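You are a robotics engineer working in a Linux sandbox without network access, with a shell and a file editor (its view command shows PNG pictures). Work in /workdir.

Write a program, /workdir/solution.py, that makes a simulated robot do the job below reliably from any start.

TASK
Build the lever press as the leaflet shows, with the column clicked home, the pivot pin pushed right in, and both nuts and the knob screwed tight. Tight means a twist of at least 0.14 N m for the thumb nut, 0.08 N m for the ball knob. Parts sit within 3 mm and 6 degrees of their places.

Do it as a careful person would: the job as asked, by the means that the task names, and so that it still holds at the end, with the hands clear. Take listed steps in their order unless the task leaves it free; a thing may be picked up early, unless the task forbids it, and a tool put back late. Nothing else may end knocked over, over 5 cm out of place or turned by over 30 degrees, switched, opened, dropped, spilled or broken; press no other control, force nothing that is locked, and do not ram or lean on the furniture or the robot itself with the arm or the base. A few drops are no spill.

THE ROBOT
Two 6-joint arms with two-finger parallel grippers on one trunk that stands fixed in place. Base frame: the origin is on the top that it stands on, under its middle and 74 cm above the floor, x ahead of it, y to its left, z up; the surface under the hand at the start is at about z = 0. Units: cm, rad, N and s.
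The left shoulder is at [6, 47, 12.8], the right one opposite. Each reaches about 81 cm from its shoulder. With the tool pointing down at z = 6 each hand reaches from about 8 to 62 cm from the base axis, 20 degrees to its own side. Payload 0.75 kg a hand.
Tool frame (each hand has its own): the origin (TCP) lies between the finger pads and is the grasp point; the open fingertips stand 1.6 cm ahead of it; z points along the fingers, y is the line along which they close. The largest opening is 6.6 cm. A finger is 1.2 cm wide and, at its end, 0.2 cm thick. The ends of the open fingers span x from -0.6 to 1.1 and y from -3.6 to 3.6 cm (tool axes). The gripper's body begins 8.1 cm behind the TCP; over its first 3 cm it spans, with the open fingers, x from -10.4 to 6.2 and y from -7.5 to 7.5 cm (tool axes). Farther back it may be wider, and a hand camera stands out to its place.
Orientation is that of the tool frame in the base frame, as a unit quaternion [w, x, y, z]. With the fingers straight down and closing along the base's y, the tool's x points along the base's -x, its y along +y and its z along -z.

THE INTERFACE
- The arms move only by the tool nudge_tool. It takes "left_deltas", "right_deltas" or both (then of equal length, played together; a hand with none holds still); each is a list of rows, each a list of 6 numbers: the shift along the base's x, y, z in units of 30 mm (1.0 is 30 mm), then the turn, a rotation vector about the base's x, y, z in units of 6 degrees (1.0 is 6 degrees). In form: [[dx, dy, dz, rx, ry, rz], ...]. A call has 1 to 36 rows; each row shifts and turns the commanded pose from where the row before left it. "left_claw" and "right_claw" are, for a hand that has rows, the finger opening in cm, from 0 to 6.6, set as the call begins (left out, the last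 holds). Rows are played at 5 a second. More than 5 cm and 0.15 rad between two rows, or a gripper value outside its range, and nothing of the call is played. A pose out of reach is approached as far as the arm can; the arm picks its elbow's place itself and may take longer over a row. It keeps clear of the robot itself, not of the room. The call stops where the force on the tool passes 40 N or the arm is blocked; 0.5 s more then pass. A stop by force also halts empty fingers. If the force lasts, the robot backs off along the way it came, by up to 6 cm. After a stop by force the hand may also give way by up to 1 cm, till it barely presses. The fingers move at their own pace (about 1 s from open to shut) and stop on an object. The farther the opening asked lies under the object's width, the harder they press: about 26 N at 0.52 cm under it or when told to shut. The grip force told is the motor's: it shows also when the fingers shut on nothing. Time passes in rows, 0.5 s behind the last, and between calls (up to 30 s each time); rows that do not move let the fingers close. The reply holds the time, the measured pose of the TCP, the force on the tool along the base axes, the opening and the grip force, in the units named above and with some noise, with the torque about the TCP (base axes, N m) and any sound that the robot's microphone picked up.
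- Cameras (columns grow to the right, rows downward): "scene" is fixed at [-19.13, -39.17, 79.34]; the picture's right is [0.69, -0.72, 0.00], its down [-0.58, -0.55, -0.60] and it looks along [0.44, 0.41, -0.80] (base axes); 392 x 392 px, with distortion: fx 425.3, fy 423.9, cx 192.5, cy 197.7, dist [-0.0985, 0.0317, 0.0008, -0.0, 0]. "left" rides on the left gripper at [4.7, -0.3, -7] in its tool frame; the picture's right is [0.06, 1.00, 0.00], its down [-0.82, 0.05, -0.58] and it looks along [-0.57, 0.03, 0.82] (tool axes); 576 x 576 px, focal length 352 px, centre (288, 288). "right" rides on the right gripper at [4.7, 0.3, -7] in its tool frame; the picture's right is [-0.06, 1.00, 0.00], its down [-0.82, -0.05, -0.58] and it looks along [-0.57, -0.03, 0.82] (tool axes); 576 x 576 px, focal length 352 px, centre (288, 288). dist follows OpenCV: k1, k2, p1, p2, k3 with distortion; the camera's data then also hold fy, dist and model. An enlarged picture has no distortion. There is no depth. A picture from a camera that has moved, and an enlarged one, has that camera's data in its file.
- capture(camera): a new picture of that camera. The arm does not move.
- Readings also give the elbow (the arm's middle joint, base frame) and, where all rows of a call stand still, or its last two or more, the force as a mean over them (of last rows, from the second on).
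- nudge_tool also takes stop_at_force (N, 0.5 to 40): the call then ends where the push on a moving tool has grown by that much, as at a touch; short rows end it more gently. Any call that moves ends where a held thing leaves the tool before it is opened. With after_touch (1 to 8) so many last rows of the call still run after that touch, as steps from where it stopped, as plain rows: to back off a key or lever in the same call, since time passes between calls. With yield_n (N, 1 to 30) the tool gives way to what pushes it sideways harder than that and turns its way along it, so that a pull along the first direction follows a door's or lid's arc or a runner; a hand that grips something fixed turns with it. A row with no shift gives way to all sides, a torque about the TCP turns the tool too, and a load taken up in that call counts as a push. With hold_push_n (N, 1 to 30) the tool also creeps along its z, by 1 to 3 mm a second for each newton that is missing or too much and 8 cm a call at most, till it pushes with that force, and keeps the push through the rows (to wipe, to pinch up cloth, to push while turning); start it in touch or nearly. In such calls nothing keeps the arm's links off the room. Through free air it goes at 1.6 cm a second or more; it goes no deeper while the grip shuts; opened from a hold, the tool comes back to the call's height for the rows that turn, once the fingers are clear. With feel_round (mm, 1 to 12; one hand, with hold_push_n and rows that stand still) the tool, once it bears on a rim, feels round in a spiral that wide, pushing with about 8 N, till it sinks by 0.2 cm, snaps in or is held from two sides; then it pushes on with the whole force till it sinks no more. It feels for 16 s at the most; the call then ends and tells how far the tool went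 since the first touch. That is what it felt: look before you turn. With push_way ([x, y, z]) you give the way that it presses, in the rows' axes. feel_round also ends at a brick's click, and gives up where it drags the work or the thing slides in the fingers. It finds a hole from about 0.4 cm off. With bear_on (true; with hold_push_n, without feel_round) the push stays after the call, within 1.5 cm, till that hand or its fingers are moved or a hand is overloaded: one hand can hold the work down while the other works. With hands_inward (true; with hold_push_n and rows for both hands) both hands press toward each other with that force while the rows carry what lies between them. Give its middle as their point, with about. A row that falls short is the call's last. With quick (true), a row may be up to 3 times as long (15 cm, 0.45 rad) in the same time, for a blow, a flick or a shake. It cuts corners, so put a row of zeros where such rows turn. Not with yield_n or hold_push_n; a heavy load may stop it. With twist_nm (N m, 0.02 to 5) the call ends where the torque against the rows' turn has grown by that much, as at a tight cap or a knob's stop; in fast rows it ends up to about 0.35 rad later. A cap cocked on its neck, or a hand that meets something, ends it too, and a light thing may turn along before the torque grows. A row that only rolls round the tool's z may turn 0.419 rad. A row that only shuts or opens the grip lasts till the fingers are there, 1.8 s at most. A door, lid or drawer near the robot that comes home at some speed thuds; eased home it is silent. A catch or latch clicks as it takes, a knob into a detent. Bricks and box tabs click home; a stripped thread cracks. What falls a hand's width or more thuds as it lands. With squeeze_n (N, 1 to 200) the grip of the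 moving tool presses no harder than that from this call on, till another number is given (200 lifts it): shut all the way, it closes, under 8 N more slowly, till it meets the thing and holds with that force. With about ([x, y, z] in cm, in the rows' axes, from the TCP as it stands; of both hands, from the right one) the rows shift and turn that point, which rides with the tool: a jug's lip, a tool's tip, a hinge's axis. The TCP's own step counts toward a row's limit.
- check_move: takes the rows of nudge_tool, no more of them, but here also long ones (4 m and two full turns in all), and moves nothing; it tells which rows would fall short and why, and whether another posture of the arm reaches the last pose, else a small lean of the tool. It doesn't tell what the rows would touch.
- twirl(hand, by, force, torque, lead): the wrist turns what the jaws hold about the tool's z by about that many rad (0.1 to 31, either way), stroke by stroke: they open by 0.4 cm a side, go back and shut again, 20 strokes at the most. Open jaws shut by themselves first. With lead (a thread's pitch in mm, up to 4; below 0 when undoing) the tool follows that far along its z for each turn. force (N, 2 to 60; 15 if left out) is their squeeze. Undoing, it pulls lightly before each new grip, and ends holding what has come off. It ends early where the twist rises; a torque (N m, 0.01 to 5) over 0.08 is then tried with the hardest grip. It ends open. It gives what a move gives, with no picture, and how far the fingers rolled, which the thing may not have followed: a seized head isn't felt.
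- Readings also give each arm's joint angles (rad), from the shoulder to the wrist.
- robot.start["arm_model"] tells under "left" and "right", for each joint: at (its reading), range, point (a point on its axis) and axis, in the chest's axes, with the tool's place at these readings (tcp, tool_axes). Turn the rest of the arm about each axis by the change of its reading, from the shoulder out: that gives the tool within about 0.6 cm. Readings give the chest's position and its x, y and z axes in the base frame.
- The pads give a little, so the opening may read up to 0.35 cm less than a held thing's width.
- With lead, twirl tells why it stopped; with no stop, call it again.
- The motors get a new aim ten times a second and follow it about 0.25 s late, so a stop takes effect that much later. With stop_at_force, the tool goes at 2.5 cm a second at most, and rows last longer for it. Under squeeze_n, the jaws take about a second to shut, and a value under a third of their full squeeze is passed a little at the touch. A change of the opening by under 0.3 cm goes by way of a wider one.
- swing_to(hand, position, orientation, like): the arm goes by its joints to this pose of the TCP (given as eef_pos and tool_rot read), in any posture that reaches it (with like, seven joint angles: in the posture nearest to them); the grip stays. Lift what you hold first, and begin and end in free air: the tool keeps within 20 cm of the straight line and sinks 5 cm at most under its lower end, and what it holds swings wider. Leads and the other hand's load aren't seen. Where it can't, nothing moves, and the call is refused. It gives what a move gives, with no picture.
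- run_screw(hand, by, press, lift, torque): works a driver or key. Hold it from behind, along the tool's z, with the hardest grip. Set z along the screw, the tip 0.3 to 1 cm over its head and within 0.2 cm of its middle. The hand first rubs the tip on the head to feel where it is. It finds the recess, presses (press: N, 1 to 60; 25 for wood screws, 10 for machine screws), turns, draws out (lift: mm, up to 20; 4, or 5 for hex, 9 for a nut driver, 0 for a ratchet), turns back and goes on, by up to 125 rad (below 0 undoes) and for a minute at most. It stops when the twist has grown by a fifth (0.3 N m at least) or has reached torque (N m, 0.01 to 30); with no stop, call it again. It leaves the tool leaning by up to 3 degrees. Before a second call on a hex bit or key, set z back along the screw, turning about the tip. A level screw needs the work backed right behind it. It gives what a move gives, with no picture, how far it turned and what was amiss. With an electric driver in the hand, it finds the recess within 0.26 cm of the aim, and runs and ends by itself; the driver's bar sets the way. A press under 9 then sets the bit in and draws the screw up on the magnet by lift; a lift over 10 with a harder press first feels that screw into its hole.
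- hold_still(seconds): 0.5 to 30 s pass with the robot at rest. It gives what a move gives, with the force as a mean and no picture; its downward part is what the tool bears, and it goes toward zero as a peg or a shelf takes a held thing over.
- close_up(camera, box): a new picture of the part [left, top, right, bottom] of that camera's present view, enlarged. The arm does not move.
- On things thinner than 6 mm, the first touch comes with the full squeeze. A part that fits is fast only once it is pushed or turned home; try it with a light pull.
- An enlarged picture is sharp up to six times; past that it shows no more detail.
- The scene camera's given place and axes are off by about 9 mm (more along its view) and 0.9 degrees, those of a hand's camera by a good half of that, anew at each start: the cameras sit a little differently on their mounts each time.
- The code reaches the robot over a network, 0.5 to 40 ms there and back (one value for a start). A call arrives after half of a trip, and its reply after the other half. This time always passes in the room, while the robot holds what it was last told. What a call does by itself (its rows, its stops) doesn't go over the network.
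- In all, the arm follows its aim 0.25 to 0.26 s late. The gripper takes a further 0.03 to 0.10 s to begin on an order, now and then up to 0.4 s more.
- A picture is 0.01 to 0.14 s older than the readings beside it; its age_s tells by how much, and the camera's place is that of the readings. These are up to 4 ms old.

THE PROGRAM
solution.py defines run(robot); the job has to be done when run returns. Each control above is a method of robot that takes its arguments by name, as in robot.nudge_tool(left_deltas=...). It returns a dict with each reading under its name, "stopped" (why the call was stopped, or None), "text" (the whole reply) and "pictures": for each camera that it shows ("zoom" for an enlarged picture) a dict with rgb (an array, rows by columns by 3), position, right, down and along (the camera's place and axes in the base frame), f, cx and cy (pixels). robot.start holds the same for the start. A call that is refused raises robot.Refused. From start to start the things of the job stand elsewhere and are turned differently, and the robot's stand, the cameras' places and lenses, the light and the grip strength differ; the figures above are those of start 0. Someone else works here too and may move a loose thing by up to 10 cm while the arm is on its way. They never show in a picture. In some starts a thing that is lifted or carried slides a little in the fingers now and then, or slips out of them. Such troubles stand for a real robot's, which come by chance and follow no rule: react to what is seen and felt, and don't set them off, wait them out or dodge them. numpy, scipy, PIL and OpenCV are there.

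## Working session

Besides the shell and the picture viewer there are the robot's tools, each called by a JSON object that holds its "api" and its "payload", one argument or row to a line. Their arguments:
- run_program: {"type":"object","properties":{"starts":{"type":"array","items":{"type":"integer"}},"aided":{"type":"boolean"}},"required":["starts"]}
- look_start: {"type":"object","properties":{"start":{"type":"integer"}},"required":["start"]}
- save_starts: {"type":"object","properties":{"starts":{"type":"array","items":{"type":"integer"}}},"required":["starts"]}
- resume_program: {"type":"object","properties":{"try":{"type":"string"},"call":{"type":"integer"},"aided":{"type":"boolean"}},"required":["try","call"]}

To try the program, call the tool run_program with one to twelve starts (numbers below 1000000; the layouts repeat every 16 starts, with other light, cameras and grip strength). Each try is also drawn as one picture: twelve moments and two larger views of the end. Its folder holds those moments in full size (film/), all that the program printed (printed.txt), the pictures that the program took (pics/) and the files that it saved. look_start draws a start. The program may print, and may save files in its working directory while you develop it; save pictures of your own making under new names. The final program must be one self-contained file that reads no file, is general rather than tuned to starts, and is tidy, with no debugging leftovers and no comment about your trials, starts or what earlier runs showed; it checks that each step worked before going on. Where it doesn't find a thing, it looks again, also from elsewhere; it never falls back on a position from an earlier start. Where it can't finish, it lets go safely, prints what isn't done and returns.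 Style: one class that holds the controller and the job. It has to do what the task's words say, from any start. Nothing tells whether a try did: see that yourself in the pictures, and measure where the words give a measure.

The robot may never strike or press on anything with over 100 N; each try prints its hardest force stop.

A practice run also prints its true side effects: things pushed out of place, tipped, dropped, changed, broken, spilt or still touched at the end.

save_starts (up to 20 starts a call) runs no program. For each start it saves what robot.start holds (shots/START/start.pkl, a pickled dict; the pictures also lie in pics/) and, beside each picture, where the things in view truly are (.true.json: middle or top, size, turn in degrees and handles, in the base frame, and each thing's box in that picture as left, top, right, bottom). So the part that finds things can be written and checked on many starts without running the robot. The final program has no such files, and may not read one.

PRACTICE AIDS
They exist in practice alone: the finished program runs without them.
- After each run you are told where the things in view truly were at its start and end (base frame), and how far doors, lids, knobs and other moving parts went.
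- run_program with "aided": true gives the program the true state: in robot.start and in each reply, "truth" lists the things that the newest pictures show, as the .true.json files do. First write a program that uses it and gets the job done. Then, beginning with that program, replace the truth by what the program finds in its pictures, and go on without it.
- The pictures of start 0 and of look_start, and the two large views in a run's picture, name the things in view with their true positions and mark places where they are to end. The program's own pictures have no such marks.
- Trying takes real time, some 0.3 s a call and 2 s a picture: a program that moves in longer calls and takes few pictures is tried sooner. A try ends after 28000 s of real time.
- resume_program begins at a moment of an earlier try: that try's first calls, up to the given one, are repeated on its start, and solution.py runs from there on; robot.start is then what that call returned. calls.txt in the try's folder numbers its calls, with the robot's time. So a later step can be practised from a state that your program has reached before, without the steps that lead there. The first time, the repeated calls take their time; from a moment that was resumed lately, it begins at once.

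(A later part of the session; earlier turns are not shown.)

```bash
cd /workdir && cat src/h_steps.py
```

```text
    # ------------------------------------------------------------ the steps of the job

    def screw(self, arm, thing, home):
        """Runs the load down its thread in long strokes, then feels its way on until it is well tight,
        or tight and the pads begin to slip round it."""
        width, tight, tool = arm.opening, TWISTS[thing.name] + 0.105, frame(0.3 * Z * (thing.turned == 0)) @ home
        limit, firm, peak = thing.turned + 60, 0, Bag(twist=0.0)
        while firm < 2:
            if thing.turned > limit:
                raise Setback(f"the {thing.name} does not take on its thread")
            if arm.side * arm.goal[5] > 2.79:
                tool, peak = home, Bag(twist=0.0)
                self.set_claw(arm, width + 1.0, 2)
                self.spin(arm, tool, -2.8)
                arm.bias[:5] += 0.4 * np.clip(arm.goal - arm.joints, -0.01, 0.01)[:5]
                self.set_claw(arm, 0, 2)
                if abs(arm.opening - width) > 0.5:
                    raise Setback(f"the {thing.name} has left its stud")
            roll = arm.side * arm.goal[5]
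            stride = min(max(THREAD - 2 - thing.turned, 0.06 if peak.twist > 0.6 * tight else 0.2), 2.8 - roll)
            twist, thing.turned = self.spin(arm, tool, roll + stride), thing.turned + stride
            if twist > 0.1:
                self.note("@", round(thing.turned, 2), round(twist, 2), (arm.tool - home)[:3, 3], arm.opening, self.true(thing))
            if thing.turned > THREAD - 0.6:
                firm, peak = (firm + 1) * (twist > tight), max(peak, Bag(twist=twist, tool=arm.tool), key=lambda p: p.twist)
                if peak.twist > tight - 0.06 and norm((arm.tool - peak.tool)[:2, 3]) > 0.2:
                    break

    def seat(self, arm, thing, home):
        """Lets the load go home a stretch at a time, wiggling it on where it sticks. Gives how far it stays out."""
        way, pushes = self.named[thing.kind.host].pose[:3, :3] @ thing.kind.way, [5, 8, 11]
        left = (home - arm.tool)[:3, 3] @ way
        while left > 0.12 and pushes:
            aim = left - 1.7 if left > 1.8 else -0.3
            self.glide(arm, frame(-aim * way) @ home, 0.4, free=False)
            left = (home - arm.tool)[:3, 3] @ way
            self.note("left", (arm.tool - home)[:3, 3], self.true(thing))
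            if left > max(aim + 0.45, 0.12):
                self.wiggle(arm, frame(-max(left - 0.4, 0) * way) @ home, way, pushes.pop(0))
                hold, left = arm.hold, (home - arm.tool)[:3, 3] @ way
                self.check_hold(self.look(arm))
                if norm(rotvec(inv(hold) @ arm.hold)) > 0.1:
                    raise Setback(f"the {thing.name} has turned in the fingers")
                self.note("wiggled", (arm.tool - home)[:3, 3], self.true(thing))
            elif aim < 0:
                break
        return left

    def click(self, arm, home):
        """Presses the column down, harder each time, until its catch is heard."""
        for push in (6, 10, 15, 20):
            if not self.clicked:
                self.wiggle(arm, frame(-0.2 * Z) @ home, -Z, push)

    def hook(self, arm, thing, home):
        """Lowers the lever tail first behind its place, draws it on until its notch catches on the fork,
        and lays it flat while bearing down on it."""
        tool = home @ cocked(18, -0.45) @ inv(arm.hold)
        self.glide(arm, frame(0.5 * Z) @ tool, 0.3, free=False)
        self.note("cocked", self.true(thing))
        if self.seat(arm, thing, tool) > 0.4:
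            raise Setback("the lever sticks in the fork")
        for angle, shift, press in ((16, 0.3, 0.4), (8, 0.3, 0.35), (3, 0.25, 0.3), (0, 0.15, 0.25)):
            self.glide(arm, frame(-press * Z) @ home @ cocked(angle, shift) @ inv(arm.hold), 0.15, free=False)
            self.check_hold(self.look(arm))
            self.note("hook", twist_of(inv(home) @ arm.tool @ arm.hold)[::2] * [1, 1, -1 / DEG], self.true(thing))

    def push(self, arm, thing, home):
        """Pushes the pin through the lever by stages. It watches the head meanwhile, which leans when the pin sticks."""
        head, snags = self.named["head"], 0
        way = head.pose[:3, 1]
        aim = thing.gap = (home - arm.tool)[:3, 3] @ way
        while thing.gap > 0.65 and snags < 5:
            if thing.gap - aim > 0.9:
                snags, aim = snags + 1, thing.gap - 0.4
                self.wiggle(arm, frame(-aim * way) @ home, way, min(2 + snags, 6), 2 + 0.4 * snags)
            else:
                aim = max(aim - 1.0, -0.3)
                self.glide(arm, frame(-aim * way) @ home, 0.25, free=False)
            seen = self.spot(self.look(arm), head)
            thing.gap = (home - arm.tool if seen is None else seen @ thing.seat - arm.tool @ arm.hold)[:3, 3] @ way
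            self.note("push", np.array([aim, (home - arm.tool)[:3, 3] @ way, thing.gap]), self.true(thing))
        if not self.fast(thing):
            self.named["lever"].done = False
            raise Setback("the pin sticks")

    def tamp(self, pin):
        """Pushes the pin right home with the closed fingertips. Held between them it would bind."""
        head, plans = self.named["head"], self.fitting(pin, [grip for grip in self.grips(pin) if grip.hold.rank == 0], count=1)
        if not plans:
            raise Impasse("the pin is out of reach")
        arm, hold = plans[0].arm, plans[0].hold
        touch = inv(hold.pose)
        while gaps(finger_bodies(touch, 0.3), [(pin.shape, frame())]) < 0:
            touch = frame(-0.05 * Y) @ touch
        self.note("===== tamp", arm.name, hold.tilt, touch[:3, 3])
        self.make_way(arm)
        self.set_claw(arm, 4.5, 2)
        self.travel(arm, head.pose @ pin.seat @ frame((0, -1.5, 4)) @ touch)
        seen = self.spot(view := self.look(arm), head)
        if seen is None:
            raise self.lose(view, head)
        self.set_claw(arm, 0.3)
        for shift in ((0, -pin.gap - 1.0, 2.5), (0, -pin.gap - 1.0, 0), 0.8 * Y, -0.8 * Y, (0, -1.5, 4)):
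            self.glide(arm, seen @ pin.seat @ frame(shift) @ touch, 0.3, free=False)
            self.note("tamp", shift, twist_of(inv(seen @ pin.seat) @ arm.tool @ inv(touch))[:3], self.look(arm) and self.true(pin))
        pin.worked = True

    def slide_base(self):
        """Slides the base, which is too heavy to lift, to where the arms can best work on it."""
        base, route = self.named["base"], self.base_route()
        grips = self.grips_at(base, base.pose, self.grips(base)) if route else []
        for plan in grips:
            tools = [pose @ plan.turns[0] @ inv(plan.hold.pose) for pose in route]
            if all(in_range(joints_for(plan.arm, tool)) and gaps(hand_bodies(tool, 6), self.scenery(base)).min() > 0.5 for tool in tools):
                arm, plan.take = plan.arm, plan.turns[0]
                self.grasp(base, plan)
                level = frame(0.2 * Z)
                for tool in tools:
                    self.glide(arm, level @ tool, 0.4, free=False)
                lag = np.clip(twist_of(inv(arm.tool) @ tools[-1]), -2, 2) * [1, 1, 0, 0, 0, 1]
                self.glide(arm, level @ tools[-1] @ step(0.8 * lag), 0.4, free=False)
                self.let_go(arm)
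                self.note("slid", len(route), (base.pose - route[-1])[:3, 3], heading(base.pose @ inv(route[-1])) / DEG)
                base.pose = resting(base.shape, -Z, heading(base.pose), carry(base.pose, base.shape.middle))
                if self.spot(view := self.look(arm), base) is None:
                    raise self.lose(view, base)
                return

    def fit(self, thing):
        """Takes a part to its place and works it home. Tells if it got there, and not just to a handier spot."""
        host, depth = self.named[thing.kind.host], thing.kind.depth
        started = thing.host is host and (self.fast(thing) or thing.gap < depth - 0.3 and thing.name != "lever")
        plan, toppled = self.plan(thing), thing.pose[2, 2] < 0.9
        arm, way = plan.arm, host.pose[:3, :3] @ thing.kind.way
        self.note("=====", thing.name, arm.name, round(plan.cost, 1), (plan.hold.rank, plan.hold.tilt), plan.stop is not None and plan.stop[:3, 2:].T.ravel(), started)
        thing.tried.append((plan.hold.rank, plan.hold.tilt))
        self.grasp(thing, plan)
        if started:
            home, arm.exit = frame(thing.gap * way) @ arm.tool @ arm.hold, -way * (depth + thing.kind.hover + 0.15)
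        else:
            self.lift(arm, toppled)
            if plan.stop is not None:
                self.put_down(arm, plan.stop)
                thing.tried, thing.lost = thing.tried[:-1], toppled
                return False
            home = self.enter(thing, plan)
        tool = home @ inv(arm.hold)
        if thing.name in TWISTS:
            self.screw(arm, thing, tool)
        elif thing.name == "lever":
            self.hook(arm, thing, home @ inv(thing.kind.lead))
        elif thing.name == "pin":
            self.push(arm, thing, tool)
        elif self.seat(arm, thing, tool) > max(depth - 1.0, 0.35):
            raise Setback(f"the {thing.name} sticks on its way in")
        elif thing.name == "column":
            self.click(arm, tool)
        thing.worked = self.clicked or thing.name != "column"
        self.let_go(arm)
        return True

    def advance(self, thing):
        """Takes a part one move nearer to being fitted, and checks it once it is."""
        pin = self.named["pin"]
        if thing is pin and self.fast(pin) or self.fit(thing):
            if thing is pin:
                self.tamp(pin)
            self.inspect(thing)
            if not thing.done:
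                thing.tried += [None] * (thing is pin)
                raise Setback(f"the {thing.name} is not home")
            pin.done &= thing.name != "knob"  # Screwing the knob on may shake the pin back.
            self.save(thing.name)

    def fast(self, thing):
        """Whether a part may be held by its thread or its catch, so that it must not be pulled."""
        return thing.turned > 3 or thing.name == "column" and self.clicked or thing.name == "pin" and thing.gap < 1.6

    def free_hand(self, arm):
        """After a setback: leaves a part that is fast where it is, puts any other load down, and rises clear."""
        thing, arm.goal, arm.bias = arm.load, arm.joints, np.clip(arm.bias, -0.008, 0.008)
        self.aim_at(arm, arm.joints)
        if thing:
            self.set_claw(arm, 0)
            if arm.opening < 0.15 or arm.exit.any() and self.fast(thing) or thing.name == "base":
                thing.lost = True
                self.let_go(arm)
                thing.pose = resting(thing.shape, -Z, heading(thing.pose), carry(thing.pose, thing.shape.middle))
            else:
                self.glide(arm, frame(arm.exit) @ arm.tool, 0.4, free=False)
                arm.exit = 0 * Z
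                self.put_down(arm)
        else:
            self.set_claw(arm, arm.opening + 1.0 * (arm.claw == 0), 2)
            self.glide(arm, arm.tool @ frame(-3 * Z * (arm.tool[2, 3] < 24)), 0.6, free=False)
            self.rise(arm, 6)

    def recover(self, thing):
        """Frees the hands. After trouble at the press it finds the base afresh and checks the last part that was fitted."""
        base, before, was_near = self.named["base"], self.parts[self.parts.index(thing) - 1], thing.near
        for arm in self.arms:
            self.free_hand(arm)
        base.lost |= any(part.lost and part.near for part in self.parts)
        for missing in (base, self.root(thing), thing):
            self.locate(missing)
        if was_near and before.done and not thing.near:
            self.inspect(before)

    def locate(self, thing):
        """Finds a missing thing: at its place on the press if it had come near that, or else wherever it lies."""
        if thing.lost and thing.near and (thing.gap == np.inf or self.fast(thing)):
            self.inspect(thing)
        if thing.lost:
            thing.host, home = None, thing.pose
            self.seek(thing)
            miss = (inv(home) @ thing.pose)[:3, 3]
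            thing.near = thing.near and norm(miss) < 0.6 and thing.pose[2, 2] > 0.99
            if thing.near:
                thing.host, thing.gap = self.named[thing.kind.host], abs(miss @ thing.kind.way)
            else:
                thing.turned = 0.0

    def build(self):
        base, attempts, troubled = self.named["base"], [], False
        while (thing := next((part for part in self.parts if not part.done), None)) and attempts.count(thing) < 20:
            attempts.append(thing)
            try:
                if troubled or base.lost or self.root(thing).lost or thing.lost:
                    self.recover(thing)
                    troubled = False
                elif not base.done:
                    base.done = True
                    self.slide_base()
                else:
                    self.advance(thing)
            except (Setback, self.robot.Refused) as why:
                print(f"Setback: {why}.")
                self.note("SETBACK", why)
                attempts, troubled = attempts + [thing] * 4 * isinstance(why, Impasse), True
        self.finish([part.name for part in self.parts if not part.done])

    def finish(self, missing):
        """Lets go, takes both hands clear and says what is left to do."""
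        for action in (self.free_hand, self.park):
            for arm in self.arms:
                try:
                    action(arm)
                except (Setback, self.robot.Refused) as why:
                    print(f"While clearing away, {why}.")
        print(f"Not fitted: {', '.join(missing)}." if missing else "The press is built.")


def run(robot):
    builder = PressBuilder(robot)
    builder.survey()
    builder.build()
```

```bash
cd /workdir && cat src/d_arm.py src/e_control.py
```

```text
# ---------------------------------------------------------------- the robot's body and kinematics

UPPER, FORE, HAND, CRANK = np.hypot(30, 5.95), 30.0, 19.99, np.arctan2(5.95, 30)
LOWEST = np.array([-2.9, -1.6, 0.62, -2.8, 0.3, -2.95])
HIGHEST = np.array([2.9, 1.15, 2.9, 2.8, 2.12, 2.95])
STRETCHED = 0.85
MIDDLE = np.array([0.9, 0.1, 1.5, 0, 1.5, 0])
PACE = np.array([0.06, 0.05, 0.07, 0.09, 0.09, 0.11])
ARM_SPREAD = np.array([0.008, 0.008, 0.008, 0.04, 0.04, 0.04, *[0.006] * 6, 0.4, 0.25, 0.3, 0.005, 0.005])
MOUNT_SPREAD = np.array([0.3, 0.3, 0.75, 0.006, 0.006, 0.006])
SLACK = np.array([0.06, 0.06, 0.06, 0.003, 0.003, 0.003])
HOLD_SPREAD = np.array([0.1, 0.03, 0.1, 0.012, 0.03, 0.012])
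FOLLOW_SPREAD = np.array([0.06, 0.06, 0.06, 0.005, 0.005, 0.008])
STIFFNESS = np.array([120, 130, 550, 60, 150, 30]) * 145
PAD = np.array([0.3, 0, 1.0])

FINGERS = [make_shape([np.array([(x, s * y, z) for z, xs, ys in [(1.6, (-0.1, 0.89), (0, 0.18)), (-5, (-2.45, 2.26), (0.644, 2.91))]
                                 for x in xs for y in ys])], spacing=0.2) for s in (-1, 1)]
CARRIAGE = make_shape([block(0.2, 0, 3.2, 1.6, -8.2, -5)], spacing=0.4)
PALM = make_shape([block(0, 0, 2.5, 7.6, -10.5, -8.1), block(4.5, 0, 1.9, 2.2, -12, -6.6),
                   block(-6.8, 0, 5, 3.2, -15, -9.5), block(0, 0, 4, 4, -24, -10)], spacing=0.4)
LINK = make_shape([block(0, 0, 4.5, 4.5, -3, 32)], spacing=0.8)
FOOT = make_shape([lathe(0, 0, (0, 11), (1, 11), sides=8) @ rot(Z * PI / 8), lathe(0, 0, (0, 7.6), (17, 7.6), sides=12),
                   block(-10.5, 0, 9, 4, 0, 5.2)], spacing=0.6)
POST = make_shape([lathe(0, 0, (0, 5.6), (4.2, 5.6), (8, 4), (11.5, 3), sides=12),
                   np.vstack([lathe(0, 0, (11, 2.3), sides=8), lathe(-20, 0, (55, 2.5), sides=8)])], spacing=0.5)
TABLE = make_shape([block(27.5, 0, 44.5, 60, -10, 0)], spacing=10)
WORKTOP = Bag(solids=[square(27, 0, (0, 43, 60))])


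def links(arm, joints):
    """Frames of the upper arm, the forearm and the tool, and the joints' axes."""
    waist = rot(Z * arm.side * joints[0])
    upper = frame(arm.shoulder, waist @ rot(Y * (joints[1] + CRANK)))
    fore = frame(carry(upper, Z * UPPER), waist @ rot(Y * (joints[1] + joints[2])))
    rolled = fore[:3, :3] @ rot(Z * arm.side * joints[3])
    hand = rolled @ rot(Y * joints[4]) @ rot(Z * arm.side * joints[5])
    tool = frame(carry(fore, Z * FORE) + hand[:, 2] * HAND, hand)
    axes = [arm.side * Z, waist[:, 1], waist[:, 1], arm.side * rolled[:, 2], rolled[:, 1], arm.side * hand[:, 2]]
    return upper, fore, tool, np.array(axes)


def forward(arm, joints):
    return links(arm, joints)[2]


def jacobian(arm, joints):
    """The tool's twist, in its own axes, for a turn of each joint."""
    _, fore, tool, axes = links(arm, joints)
    pivots = np.array([arm.shoulder] * 2 + [fore[:3, 3]] + [carry(fore, Z * FORE)] * 3)
    return np.hstack([np.cross(axes, tool[:3, 3] - pivots) @ tool[:3, :3], axes @ tool[:3, :3]]).T


def backward(arm, tool):
    """Joint angles for a tool pose, with the elbow up."""
    wrist = carry(tool, -Z * HAND) - arm.shoulder
    bend = np.arccos(np.clip((wrist @ wrist - UPPER ** 2 - FORE ** 2) / (2 * UPPER * FORE), -1, 1))
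    waist = np.arctan2(wrist[1], wrist[0])
    lean = np.arctan2(norm(wrist[:2]), wrist[2]) - np.arctan2(FORE * np.sin(bend), UPPER + FORE * np.cos(bend))
    hand = (rot(Z * waist) @ rot(Y * (lean + bend))).T @ tool[:3, :3]
    return np.array([arm.side * waist, lean - CRANK, bend + CRANK, arm.side * np.arctan2(hand[1, 2], hand[0, 2]),
                     np.arccos(np.clip(hand[2, 2], -1, 1)), arm.side * np.arctan2(hand[2, 1], -hand[2, 0])])


def stand(arm):
    """How the arm's foot is truly shifted and tilted. The errors are joint offsets, joint gains, shift and tilt."""
    return frame(arm.shoulder + arm.errors[12:15], rot([*arm.errors[15:17], 0])) @ frame(-arm.shoulder)


def true_joints(arm, joints):
    return joints + arm.errors[:6] + arm.errors[6:12] * (joints - MIDDLE)


def tool_at(arm, joints):
    """Where the tool truly is at these joint readings."""
    return stand(arm) @ forward(arm, true_joints(arm, joints))


def joints_for(arm, tool):
    """The joint readings that truly bring the tool to this pose."""
    return (backward(arm, inv(stand(arm)) @ tool) - arm.errors[:6] + arm.errors[6:12] * MIDDLE) / (1 + arm.errors[6:12])


def eye_jacobian(arm, joints):
    """The camera's twist, in its own axes, for a change of each error of the arm and of the mount."""
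    turning = adjoint(inv(arm.mount)) @ jacobian(arm, true_joints(arm, joints))
    footing = adjoint(inv(tool_at(arm, joints) @ arm.mount) @ frame(arm.shoulder))[:, :5]
    return np.hstack([turning, turning * (joints - MIDDLE), footing, np.eye(6)])


def in_range(joints):
    return bool(np.all((joints > LOWEST) & (joints < HIGHEST)))


def strain(joints):
    """How near the joints come to their limits, in one posture or several. A stretched elbow counts most."""
    nearness = np.exp((LOWEST - joints) / 0.15) * [1, 1, 5, 1, 1, 1] + np.exp((joints - HIGHEST) / 0.15)
    return nearness.reshape(-1, 6).max(0).sum()


def finger_bodies(tool, opening):
    return [(finger, tool @ frame(Y * side * opening / 2)) for finger, side in zip(FINGERS, (-1, 1))]


def hand_bodies(tool, opening):
    return [*finger_bodies(tool, opening), (PALM, tool),
            *((CARRIAGE, tool @ frame(Y * side * (opening / 2 + 1.6))) for side in (-1, 1))]


def arm_bodies(arm, joints, opening=None):
    tool = tool_at(arm, joints)
    load = [(arm.load.shape, tool @ arm.hold)] if arm.load else []
    return [*hand_bodies(tool, opening or arm.opening), (LINK, links(arm, joints)[1]), *load]


def off_table(tool, opening):
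    """Whether the hand keeps off the table; the fingertips may just touch it."""
    return all(carry(pose, shape.corners)[:, 2].min() > (-0.15 if shape in FINGERS else 0.5)
               for shape, pose in hand_bodies(tool, opening))


def pivot(vector):
    """A turn about the middle of the pads."""
    return frame(PAD, rot(vector)) @ frame(-PAD)


@lru_cache
def holds(name):
    """Ways to hold a part. Each has the part's pose in the tool's frame and tells how the part can rest when held so."""
    entry, shape, found = KINDS[name], SHAPES[name], []
    rests = [resting(shape, down, 0, 0 * Z) for down in entry.rests]
    for rank, way in enumerate(entry.grips):
        for across in (way.across, -way.across)[:1 + (entry.turns == 1 or way.point[:2].any())]:
            for tilt in (0, 8, -8, 16, -16, *range(30, 181, 10), *range(-30, -180, -10)):
                ahead = rot(across * tilt * DEG) @ (-X if across[2] else -Z)
                tool = frame(way.point, np.column_stack([np.cross(across, ahead), across, ahead]))
                tool, opening = tool @ frame(-PAD * [tilt != 0 or name not in TWISTS, 1, 1]), min(way.width + 1.5, 6.6)
                if not way.blind[0] < tilt < way.blind[1] and gaps(hand_bodies(tool, way.width + 0.6), [(shape, frame())]) > 0:
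                    lies = {k for k, pose in enumerate(rests) if any(off_table(pose @ spin @ tool, opening) for spin in entry.spins)}
                    found.append(Bag(pose=inv(tool), width=way.width, opening=opening, tilt=tilt, rank=rank, lies=lies,
                                     askew=abs(abs(tilt) - way.tilt if across[2] else tilt - way.tilt)))
    return found


def polar_pose(arm, bearing, reach, height, lean=0, roll=0, bank=0):
    """A tool pose given round the shoulder; the angles are in degrees and the bearing grows toward the other arm."""
    outward = turn(Z * arm.side * bearing * DEG)
    attitude = turn(X * bank * DEG) @ turn(Y * (180 - lean) * DEG) @ turn(Z * arm.side * roll * DEG)
    return frame(arm.shoulder * [1, 1, 0]) @ outward @ frame([reach, 0, height]) @ attitude


def drawn_in(arm, tool, height, reach):
    """Joint angles for the tool raised to that height and drawn within that reach, or nearer if it must be."""
    outward = (tool[:3, 3] - arm.shoulder) * [1, 1, 0]
    for radius in np.arange(min(reach, norm(outward)), 0, -1.0):
        joints = joints_for(arm, frame(unit(outward) * radius - outward + Z * max(height - tool[2, 3], 0)) @ tool)
        if joints[2] > STRETCHED:
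            break
    return np.clip(joints, LOWEST, HIGHEST)


def joint_line(start, end, pace=1.0):
    count = int(np.max(abs(end - start) / PACE) / pace) + 1
    return list(np.linspace(start, end, count + 1)[1:])


def straight_line(arm, start, end, stride=1.2):
    """Joint angles along a straight move of the tool, about `stride` cm apart."""
    change = twist_of(inv(start) @ end)
    count = int(max(norm(change[:3]), 15 * norm(change[3:])) / stride) + 1
    return [joints_for(arm, start @ step(change * (k + 1) / count)) for k in range(count)]


def row_between(start, end):
    return np.array([*(end[:3, 3] - start[:3, 3]) / 3, *rotvec(end @ inv(start)) / (6 * DEG)])


def servo_lead(joints, sense):
    """How far each motor's aim must lie from its joint, against weight and friction, when moving in that sense."""
    reach = UPPER * np.sin(joints[1] + CRANK) + FORE * np.sin(joints[1] + joints[2])
    weight = np.array([0, -0.63 * (reach - 8.5), -7, 0, 0, 0])
    friction = np.array([2, 4 + 0.28 * reach, 2, 2.5, 3, 1.5])
    return (weight + friction * sense) / 1000


# ---------------------------------------------------------------- the controller and the job

UNSEEN = frame((25, 0, 1000))
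PARK = (30, 19, 27, -5)
SURVEY = [(62, 37, 25), (68, 38, 24, -5, -95), (64, 38, 24, 10, 95), (86, 29, 27, 0, -20), (125, 19, 27, -5),
          (95, 19, 27, -5), (65, 19, 27, -5), (42, 35, 26, 5, 15), (14, 36, 26, 5, -15), (0, 19, 27, -5), PARK]


class Setback(Exception):
    """A step did not work out and may be tried again."""


class Impasse(Setback):
    """A setback that trying again is unlikely to mend."""


class PressBuilder:
    def __init__(self, robot):
        self.robot, self.clicked, self.vacated = robot, False, []
        start = robot.start
        self.arms = [Bag(name=name, side=side, shoulder=np.add(start["arm_model"][name]["point"][1], start["chest position"]),
                         errors=np.zeros(17), sense=np.zeros(6), bias=np.zeros(6), drag=np.zeros(6), load=None, claw=6.6, exit=0 * Z)
                     for name, side in (("left", -1), ("right", 1))]
        self.read(start)
        for arm in self.arms:
            arm.goal, arm.aim = arm.joints, forward(arm, arm.joints)
            picture = start["pictures"][arm.name]
            axes = rot(rotvec(np.column_stack([picture[key] for key in ("right", "down", "along")])))
            arm.mount = inv(arm.aim) @ frame(picture["position"], axes)
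            arm.lens = lens_of(picture)
        self.things = [Bag(name=name, kind=entry, shape=SHAPES[name], seat=seat, pose=UNSEEN, host=None,
                           lost=True, near=False, worked=False, done=False, gap=np.inf, turned=0.0, tried=[])
                       for name, entry in KINDS.items() for seat in entry.places or [None]]
        self.parts = [thing for thing in self.things if thing.kind.host]
        self.named = {thing.name: thing for thing in self.things}
        for name, seat in IN_HOLDER.items():
            self.attach(self.named[name], self.named["holder"], seat)

    # ------------------------------------------------------------ moving the joints

    def ask(self, control, **arguments):
        """Calls the robot and listens for the column's catch."""
        reply = getattr(self.robot, control)(**arguments)
        self.clicked |= any(sound in reply["text"].partition("heard")[2] for sound in ("snap", "click"))
        return reply

    def read(self, reply):
        """Takes in the readings; the TCP's place refines the coarser joint angles."""
        self.reply = reply
        for arm in self.arms:
            coarse = np.delete(reply[f"{arm.name}_joint angles"], 2)
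            tool = forward(arm, coarse)
            lever = tool[:3, :3] @ jacobian(arm, coarse)[:3]
            miss = reply[f"{arm.name}_eef_pos"] - tool[:3, 3]
            arm.joints = coarse + lever.T @ np.linalg.solve(lever @ lever.T + 300 * np.eye(3), miss)
            arm.opening = reply[f"{arm.name}_width"]
            arm.tool = tool_at(arm, arm.joints)

    def play(self, arm, orders):
        """Sends the motors' aims as rows. Tells whether all of them were played."""
        rows = []
        for order in orders:
            aim, pieces = forward(arm, order), 2
            while pieces > 1:
                row = row_between(arm.aim, aim)
                rolling = max(norm(row[:3]), norm(np.cross(row[3:], aim[:3, 2]))) < 0.03
                pieces = int(max(norm(row[:3]), norm(row[3:])) / (3.9 if rolling else 1.4)) + 1
                row = (row / pieces).round(2)
                rows.append(row.tolist())
                arm.aim = frame(arm.aim[:3, 3] + 3 * row[:3], rot(row[3:] * 6 * DEG) @ arm.aim[:3, :3])
        for first in range(0, len(rows), 36):
            self.read(self.ask("nudge_tool", **{f"{arm.name}_deltas": rows[first:first + 36], f"{arm.name}_claw": arm.claw}))
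            if self.reply["stopped"]:
                lost = "left the tool" in self.reply["stopped"]
                arm.goal, arm.aim = arm.joints, forward(arm, arm.joints + servo_lead(arm.joints, 0) + arm.bias)
                self.aim_at(arm, arm.joints)
                if lost and arm.load:
                    raise Setback(f"the {arm.load.name} slipped out of the fingers")
                return False
        return True

    def aim_at(self, arm, joints):
        """Goes a short way by the joints, which lands more exactly than rows do and sets the motors' aim anew."""
        sense = np.clip((joints - arm.goal) / 0.004, -1, 1)
        aim = forward(arm, joints + servo_lead(joints, sense) + arm.bias + arm.drag * sense)
        quaternion = np.roll(Rotation.from_matrix(aim[:3, :3]).as_quat(), 1)
        try:
            self.read(self.ask("swing_to", hand=arm.name, position=aim[:3, 3].tolist(), orientation=quaternion.tolist(),
                               like=np.insert(joints, 2, 0).tolist()))
        except self.robot.Refused as why:
            self.note("refused", why)
            return False
        arm.goal, arm.sense, arm.aim = joints, sense, aim
        return True

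    def allowed(self, arm, path, alone=False):
        """Whether the robot would let the arm follow these joint angles, now or once the other arm has left it alone."""
        poses = [arm.aim] + [forward(arm, joints) for joints in path[::-(len(path) // 30 + 1)][::-1]]
        try:
            reply = self.ask("check_move", **{f"{arm.name}_deltas": [row_between(*two).tolist() for two in zip(poses, poses[1:])]})
        except self.robot.Refused:
            return False
        return "fall short" not in reply["text"] or alone and "other arm" in reply["text"]

    def drive(self, arm, path, free=True, force=(0, 0, 0)):
        """Follows joint angles, leading each motor by its sag and friction; in free air it learns these."""
        orders, stroke = [], np.ptp([arm.goal, *path], axis=0)
        for joints, push in zip(path, np.broadcast_to(force, (len(path), 3))):
            arm.goal, arm.sense = joints, np.clip(arm.sense + (joints - arm.goal) / 0.004, -1, 1)
            press = push @ arm.tool[:3, :3] @ jacobian(arm, joints)[:3] / STIFFNESS
            orders.append(joints + servo_lead(joints, arm.sense) + arm.bias + arm.drag * arm.sense + press)
        start = arm.tool
        if not self.play(arm, orders + orders[-1:]) and free:
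            if norm((arm.tool - start)[:3, 3]) < 1 or arm.joints[2] > 1.3:
                raise Setback(f"the {arm.name} arm was stopped on its way")
            # In a stretched arm the joints' friction alone can read as an overload.
            rest = path[np.argmin(norm(path - arm.joints, axis=1)):]
            self.drive(arm, [joints for a, b in zip([arm.joints, *rest], rest) for joints in joint_line(a, b, 0.3)])
        elif free:
            miss = np.clip(arm.goal - arm.joints, -0.03, 0.03) * (stroke > 0.009)
            arm.bias = arm.bias + 0.5 * miss
            arm.drag = np.clip(arm.drag + 0.2 * miss * arm.sense, -0.004, 0.008)

    def settle(self, arm, goal, point=PAD, within=(0.06, 0.15), back=Z, tries=8):
        """Brings a point of the tool within (sideways, upright) cm of its goal. The joints stick, so each try
        draws back and comes in afresh from the same side, with what the last one taught."""
        start, end = joints_for(arm, frame(0.9 * back) @ goal), joints_for(arm, goal)
        away = start - np.where(end - start > -0.002, 0.016, -0.016) * [1, 0.5, 1, 1, 1, 1]
        for count in range(tries):
            miss, twist = carry(goal, point) - carry(arm.tool, point), rotvec(inv(goal) @ arm.tool)
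            if max(norm(miss[:2]) / within[0], abs(miss[2]) / within[1], norm(twist) / 0.013) < 1 + 0.15 * count:
                break
            self.drive(arm, [start, away], free=False)
            if not self.aim_at(arm, end):
                self.drive(arm, joint_line(arm.goal, end, 0.2), free=False)
            arm.bias = arm.bias + (0.4 if count else 0.7) * np.clip(end - arm.joints, -0.015, 0.015)
        arm.sense = arm.sense * [0, 1, 1, 0, 1, 0]  # The joints that bear no weight would creep on.

    def glide(self, arm, goal, stride=0.8, free=True):
        """Moves the tool in a straight line."""
        self.drive(arm, straight_line(arm, tool_at(arm, arm.goal), goal, stride), free)

    def wiggle(self, arm, goal, way, push, sway=3.0, roll=0.02):
        """Pushes toward a pose with about that force (N), swaying and rolling a little so that nothing sticks."""
        joints, angles = joints_for(arm, goal), np.arange(16) * PI / 3
        size = np.minimum(np.minimum(angles + 1, angles[::-1]) / 3, 1)
        circle = np.column_stack([np.cos(angles), np.sin(angles), 0 * angles]) * size[:, None] @ rot(swing(Z, way + 1e-6)).T
        arm.goal, arm.sense = joints, np.zeros(6)
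        self.drive(arm, joints + np.outer(roll * size * np.sin(1.5 * angles), np.eye(6)[5]), free=False, force=sway * circle + push * way)

    def spin(self, arm, tool, roll):
        """Rolls the wrist to that angle, clockwise from behind, with the tool at that place. Gives the twist
        (N m) that the wrist then bears, from its torque and from how far it trails."""
        joints, start, end = joints_for(arm, tool), arm.goal[5], arm.side * roll
        path = [np.append(joints[:5], angle) for angle in np.linspace(start, end, int(abs(end - start) / 0.35) + 2)]
        arm.goal, arm.sense = path[0], np.zeros(6)
        self.drive(arm, path, free=False)
        torque = -np.dot(self.reply[f"{arm.name}_ft_torque"], arm.tool[:3, 2]) - 0.06
        return (torque + 14 * arm.side * (arm.goal - arm.joints)[5]) / 2

    def set_claw(self, arm, opening, rows=4):
        arm.claw = float(min(opening, 6.6))
        self.read(self.ask("nudge_tool", **{f"{arm.name}_deltas": [[0] * 6] * rows, f"{arm.name}_claw": arm.claw}))

    def route(self, arm, goal):
        """The shortest of several ways to a tool pose, over or round things, that keeps clear of them; or None."""
        other, end = self.arms[arm is self.arms[0]], joints_for(arm, goal)
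        obstacles = self.obstacles() + arm_bodies(other, other.joints)
        need = np.minimum(*(gaps(arm_bodies(arm, joints), obstacles, 3.0) for joints in (arm.joints, end))) - 0.3
        paths = []
        for height, reach in [(h, r) for r in (70, 36, 24) for h in (0, 10, 15, 20, 25, 29, 33)]:
            stops = [arm.goal, *(drawn_in(arm, tool, height, r) for tool, r in
                                 ((arm.tool, 70), (arm.tool, reach), (goal, reach), (goal, 70))), end]
            paths.append([joints for a, b in zip(stops, stops[1:]) for joints in joint_line(a, b)])
        best = Bag(room=-1.5, path=None)
        for path in sorted(paths, key=len):
            room = 0.0
            for joints in path:
                left = gaps(arm_bodies(arm, joints), obstacles, 3.0)
                room = min(room, np.where(left < np.minimum(need, 0.8), -9, left - need).min())
                if room <= best.room:
                    break
            if room > best.room and self.allowed(arm, path):
                best = Bag(room=room, path=path)
                if room == 0:
                    break
        return best.path

    def travel(self, arm, goal):
        path = self.route(arm, goal)
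        if path is None:
            raise Setback(f"the {arm.name} arm has no clear way")
        self.drive(arm, path)

    def rise(self, arm, height):
        """Lifts the hand by that much, or up to where it is clear of everything."""
        if arm.tool[2, 3] < 25:
            self.drive(arm, joint_line(arm.goal, drawn_in(arm, arm.tool, min(arm.tool[2, 3] + height, 26), 70), 0.5), free=False)

    def park(self, arm):
        goal = polar_pose(arm, *PARK)
        if norm(arm.tool[:3, 3] - goal[:3, 3]) > 5:
            self.travel(arm, goal)

    def make_way(self, arm):
        self.park(self.arms[arm is self.arms[0]])
```

```bash
cd /workdir && sed -n 1,250p src/f_sight.py
```

```text
    # ------------------------------------------------------------ seeing

    def look(self, arm):
        picture = self.ask("capture", camera=arm.name)["pictures"][arm.name]
        return Bag(**vars(lens_of(picture)), rgb=np.array(picture["rgb"], np.uint8)[..., :3].copy(), arm=arm, joints=arm.joints,
                   opening=arm.opening, eye=arm.tool @ arm.mount, doubt=np.diag((2.5 * SLACK) ** 2), slack=np.zeros(6), fits=[])

    def feet(self):
        return [(FOOT, frame((arm.shoulder + arm.errors[12:15]) * [1, 1, 0])) for arm in self.arms]

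    def scenery(self, *without):
        """Shapes and poses of all that stands on the table."""
        things = [(t.shape, t.pose) for t in self.things if t.pose is not None and t not in without]
        return [*things, (POST, frame()), *self.feet()]

    def obstacles(self):
        """What a moving arm keeps clear of. A thing that is being sought may yet be where it was."""
        return [*self.scenery(), *self.vacated, (TABLE, frame())]

    def screens(self, view, *without):
        """What may hide a thing, in the camera's frame."""
        back, arm = inv(view.eye), view.arm
        standing = self.scenery(*without, *(thing for thing in self.things if self.root(thing).lost))
        bodies = finger_bodies(inv(arm.mount), view.opening - 0.15) + [(shape, back @ pose) for shape, pose in standing]
        if arm.load and arm.load not in without:
            bodies.append((arm.load.shape, inv(arm.mount) @ arm.hold))
        return bodies

    def find_mount(self, arm, views):
        """Places the camera on the hand by the outline of the open fingers, and takes the table's colour."""
        pair = make_shape([carry(pose, finger.solids[0]) for finger, pose in finger_bodies(frame(), 6.6)])
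        pair.edges = pair.edges[pair.edges[:, 2] > -3.5] * (np.arange(18) != 15)
        given, lever = inv(arm.mount), adjoint(arm.mount)
        spread = lever * MOUNT_SPREAD ** 2 @ lever.T
        blend = Bag(**vars(arm.lens), rgb=np.sort([view.rgb for view in views], axis=0)[2 * len(views) // 3])
        fit = max((snap(blend, pair, start, spread, reach=0.4, anchor=given) for depth in np.arange(-2.5, 2.6, 0.5)
                   for start in slide(blend, pair, [frame(depth * Z) @ given], 1.2, count=2)), key=lambda f: f.score)
        arm.mount = arm.seen_mount = inv(fit.pose)
        arm.mount_weight = 0.3 * lever.T @ fit.information @ lever + np.diag(MOUNT_SPREAD ** -2)
        arm.table = np.median(np.vstack([blurred(view, 0.8)[self.bare(view)][::50].copy() for view in views]), 0)

    def bare(self, view, *without):
        """The pixels that look at the table and at nothing known on it."""
        back = inv(view.eye)
        known = cv2.dilate(silhouettes(view, self.screens(view, *without)), np.ones((11, 11)))
        return (silhouettes(view, [(WORKTOP, back)]) > 0) & (known == 0)

    def calibrate(self, views):
        """Adjusts the arms' errors, the camera mounts and the places of the things to all that the views show."""
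        marks = [thing for thing in self.things if not self.root(thing).lost]
        first = 46 + 3 * len(marks)
        size = first + 6 * len(views)
        for last in (False, False, False, True):
            weight = np.diag(np.concatenate([*[ARM_SPREAD ** -2, np.zeros(6)] * 2, np.full(first - 46, 0.01),
                                             *[SLACK ** -2] * len(views)]))
            for k, arm in enumerate(self.arms):
                weight[23 * k + 17:23 * k + 23, 23 * k + 17:23 * k + 23] = arm.mount_weight
            pull = -weight @ np.concatenate([*(np.append(a.errors, twist_of(inv(a.seen_mount) @ a.mount)) for a in self.arms),
                                             np.zeros(first - 46), *(view.slack for view in views)])
            levers = np.zeros((len(views), 6, size))
            for k, view in enumerate(views):
                own = 23 * self.arms.index(view.arm)
                view.eye = tool_at(view.arm, view.joints) @ view.arm.mount @ step(view.slack)
                levers[k, :, own:own + 23] = eye_jacobian(view.arm, view.joints)
                levers[k, :, first + 6 * k:first + 6 * k + 6] = np.eye(6)
                for thing, fit in view.fits:
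                    expected, column = inv(view.eye) @ thing.pose, 46 + 3 * marks.index(thing)
                    miss = twist_of(inv(expected) @ fit.pose)
                    lever = -adjoint(inv(expected)) @ levers[k]
                    lever[:, column:column + 3] = np.eye(6)[:, [0, 1, 5]]
                    trust = tempered(fit)
                    trust = trust / (1 + (miss @ trust @ miss / 16) * fit.checked)
                    fit.checked = True
                    weight += lever.T @ trust @ lever
                    pull += lever.T @ trust @ miss
            if last:
                break
            change = np.linalg.solve(weight, pull)
            for arm, part in zip(self.arms, change[:46].reshape(2, 23)):
                arm.errors, arm.mount = arm.errors + part[:17], arm.mount @ step(part[17:])
                arm.tool = tool_at(arm, arm.joints)
            for thing, (x, y, yaw) in zip(marks, change[46:first].reshape(-1, 3)):
                thing.pose = thing.pose @ frame((x, y, 0), rot(Z * yaw))
            for view, part in zip(views, change[first:].reshape(-1, 6)):
                view.slack = view.slack + part
        covariance = np.linalg.inv(weight)
        for view, lever in zip(views, levers):
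            view.doubt = lever @ covariance @ lever.T

    def rate(self, view, thing, fit, screens):
        """Weighs a fit's score by how much of the thing shows and has the right colour."""
        fit.score *= min(1.0, fit.length / 7)
        points = carry(fit.pose, thing.shape.core)
        pixels = project(view, points)
        shown = ((pixels > 0) & (pixels < view.size - 1)).all(1) & ~screened(points, screens)
        if shown.any():
            share = coloured(sample(blurred(view, 0.8), pixels[None, shown]) - view.arm.table, thing.kind.colour).mean()
            fit.score *= min(1.0, 0.3 + 0.3 * thing.worked + share)
        return fit

    def match(self, view, thing, pose, wander=0.1):
        """Fits a thing where it is expected to stand, give or take `wander` cm."""
        shape, seen, screens = thing.shape, inv(view.eye) @ pose, self.screens(view, thing)
        if thing.lost and not thing.host:
            screens += [(rider.shape, seen @ inv(thing.pose) @ rider.pose) for rider in self.family(thing) if rider is not thing]
        lever = adjoint(inv(seen))
        spread = lever @ view.doubt @ lever.T + level_spread(pose, wander, wander / shape.radius + 0.02)
        sigma = np.sqrt(np.linalg.eigvalsh(spread[:3, :3])[-1])
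        starts = [seen] * int(sigma < 0.3) + slide(view, shape, [seen], 0.2 + 2.2 * sigma, screens, 1 + (sigma > 0.8))
        fits = [self.rate(view, thing, snap(view, shape, start, spread, screens, anchor=seen), screens) for start in starts or [seen]]
        return max(fits, key=lambda fit: fit.score - 0.01 * (norm((fit.pose - seen)[:3, 3]) / sigma) ** 2)

    def showing(self, view, thing, pose):
        """How well a view shows a thing at that pose: the share of it that is seen, and more when it is near."""
        points = carry(inv(view.eye) @ pose, thing.shape.core)
        pixels = project(view, points)
        shown = (points[:, 2] > 5) & ((pixels > 5) & (pixels < view.size - 6)).all(1)
        if shown.any():
            shown &= ~screened(points, self.screens(view, thing))
        least = 0.55 if thing.shape.radius < 4 else 0.35 if thing.shape.radius < 10 else 0.2
        return (shown.mean() > least) * shown.mean() * view.f / max(points[:, 2].mean(), 5)

    def seeds(self, thing, views, *floors):
        """Places on the table or the floors where a patch of the thing's colour and size shows, with their views."""
        found, sides = [], thing.shape.high - thing.shape.low
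        for view in views:
            for pixel, area in zip(*blobs(view, view.arm.table, thing.kind.colour, self.bare(view, thing, *floors))):
                way = view.eye[:3, :3] @ rays(view, pixel)
                distance = (sides[2] / 2 - view.eye[2, 3]) / min(way[2], -0.01)
                size = np.log(area * (distance / view.f) ** 2 / (0.4 * sides @ np.roll(sides, 1)))
                if -1.8 < size < 1.4 and distance < 60:
                    found.append((abs(size) + distance / 30, view, view.eye[:3, 3] + way * distance))
        return [entry[1:] for entry in sorted(found, key=lambda entry: entry[0])]

    def guesses(self, view, thing, place, downs, lean):
        """Likely poses of a thing near that place with one of those sides down, give or take `lean`; the best first."""
        shape, back, screens, eye = thing.shape, inv(view.eye), self.screens(view, thing), view.eye[:3, 3]
        found = []
        for down in downs:
            turns = thing.kind.turns if abs(down[2]) > 0.99 else 1
            yaws = np.arange(0, 2 * PI / turns, min(0.3, 0.9 / shape.radius)) if turns else [0]
            poses = [back @ resting(shape, down, yaw, place) for yaw in yaws]
            height, best = carry(view.eye @ poses[0], shape.middle)[2], Bag(score=0)
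            for start in slide(view, shape, poses, 0.6 + 0.4 * shape.radius, screens):
                start = along_ray(view.eye @ start, shape.middle, eye, height)
                lever = adjoint(inv(back @ start))
                spread = lever @ view.doubt @ lever.T + level_spread(start, 1.0, 0.15, lean)
                fit = self.rate(view, thing, snap(view, shape, back @ start, spread, screens, 0.4), screens)
                best = fit if fit.score > best.score else best
            if best.score:
                pose = view.eye @ best.pose
                pose = grounded(shape, pose, -pose[2, :3] if lean else down, eye)
                found += [(best.score, pose), (best.score, half_turned(shape, pose))][:1 + (turns == 1)]
        return sorted(found, key=lambda entry: -entry[0])[:8]

    def lodged(self, thing, pose, eye, floors):
        """Draws a pose toward the eye until it no longer cuts into one of the floors."""
        for _ in range(30):
            if not floors or gaps([(thing.shape, pose)], [(floor.shape, floor.pose) for floor in floors]).min() > -0.2:
                break
            pose = frame(0.25 * unit(eye - carry(pose, thing.shape.middle))) @ pose
        return pose

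    def support(self, thing, pose, views, wander):
        """How well the views that should show a thing at that pose bear it out. A pose that explains more edges is worth more."""
        shares = [(self.showing(view, thing, pose), view) for view in views]
        fits = [(share, view, self.match(view, thing, pose, wander)) for share, view in shares if share > 0]
        total = sum(share for share, _, _ in fits) + 2
        score = (sum(share * fit.score for share, _, fit in fits) + 0.6) / total
        length = sum(share * fit.length for share, _, fit in fits) / total
        return Bag(pose=pose, fits=fits, score=score, worth=(score - 0.25) * length ** 0.5)

    def discover(self, thing, views, seeds, downs=(-Z,), floors=(), lean=0.0):
        """The pose that the views bear out best: near one of the seeds, where the thing last was, or in its holder."""
        holder, tried = self.named["holder"], []
        haunts = [thing.pose, holder.pose @ IN_HOLDER[thing.name]] if thing.name in IN_HOLDER else [thing.pose]
        best = max((self.support(thing, pose, views, 0.3) for pose in haunts), key=lambda find: find.score)
        others = self.scenery(*floors, *(other for other in self.things if self.root(other).lost))
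        for view, place in seeds:
            if best.score > 0.62 and (len(downs) == 1 or len(tried) > 2):
                break
            if sum(norm(place - other) < 1.5 for other in tried) < 2 + (len(downs) > 1):
                tried.append(place)
                wander = 0.15 + 40 * np.sqrt(view.doubt[3, 3] + view.doubt[4, 4])
                for score, pose in self.guesses(view, thing, place, downs, lean):
                    pose = self.lodged(thing, pose, view.eye[:3, 3], floors)
                    if score > max(best.score - 0.1, 0.33) and (not floors or gaps([(thing.shape, pose)], others).min() > -0.6):
                        find = self.support(thing, pose, views, wander)
                        same = norm(carry(pose, thing.shape.middle) - carry(best.pose, thing.shape.middle)) < 2
                        best = max(best, find, key=lambda f: f.worth if same and len(downs) > 1 else f.score)
        return best

    def find_leaflet(self, views):
        """The leaflet faces the robot; it stands where its rim lies on edges and its print inside the rim."""
        leaflet = self.named["leaflet"]
        places = np.stack(np.meshgrid(np.arange(36, 72, 0.8), np.arange(-26, 26, 0.8), 0), -1).reshape(-1, 1, 3)
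        edges = leaflet.shape.edges[::9]
        outward = unit(np.cross(edges[:, 3:6], [-0.88, 0, 0.47]))
        outward *= np.sign(((edges[:, :3] - leaflet.shape.middle) * outward).sum(1))[:, None]
        yaws = np.arange(-6, 7, 3) * DEG
        scores = np.zeros((len(yaws), len(places)))
        for view in views:
            hidden = cv2.dilate(silhouettes(view, self.screens(view, leaflet)), np.ones((15, 15)))[::4, ::4]
            strength = np.pad((edge_maps(view, (0, 0), view.size // 4, 4).max(0) * (hidden == 0))[1:-1, 1:-1], 1)
            for score, yaw in zip(scores, yaws):
                for offset, weight in ((0, 1), (-2, 0.3), (1.6, -0.7), (3, -0.6)):
                    points = carry(inv(view.eye), places + (edges[:, :3] + offset * outward) @ rot(Z * yaw).T)
                    score += weight * sample(strength, project(view, points) / 4).sum(1)
        yaw, place = np.unravel_index(scores.argmax(), scores.shape)
        leaflet.pose, leaflet.lost = frame(places[place, 0], rot(Z * yaws[yaw])), False

    def survey(self):
        """Looks over the whole table with both hands, finds the kit and learns the arms' errors from it."""
        views = []
        for arm in self.arms:
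            self.drive(arm, joint_line(arm.goal, backward(arm, polar_pose(arm, *PARK))), free=False)
            self.aim_at(arm, arm.goal)
        for arm in self.arms:
            for entry in SURVEY:
                with suppress(Setback):
                    self.drive(arm, joint_line(arm.goal, backward(arm, polar_pose(arm, *entry))))
                views.append(self.look(arm))
            self.find_mount(arm, views[-len(SURVEY):])
        self.calibrate(views)
        for thing in sorted(self.things, key=lambda t: PLAINEST_FIRST.index(t.name)):
            if thing.name == "leaflet":
                self.find_leaflet(views)
            elif thing.name in IN_HOLDER:
                self.attach(thing, thing.host, IN_HOLDER[thing.name])
            elif (find := self.discover(thing, views, self.seeds(thing, views)[:40])).score > 0.42:
                self.adopt(thing, find)
                for _, view, fit in find.fits:
                    view.fits += [(thing, fit)] * int(fit.score > 0.45)
                self.calibrate(views)

    def adopt(self, thing, find):
        self.note("found", thing.name, round(find.score, 2), carry(find.pose, thing.shape.middle), find.pose[2, :3])
        self.move_to(thing, find.pose)
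        thing.lost = False

    def look_from(self, arm, tool):
        """A view from that tool pose, between the open fingers; None if there is no way there."""
        self.make_way(arm)
        path = self.route(arm, tool)
        if path:
            self.drive(arm, path)
            if arm.claw < 6.6:
                self.set_claw(arm, 6.6, 2)
            return self.look(arm)
```

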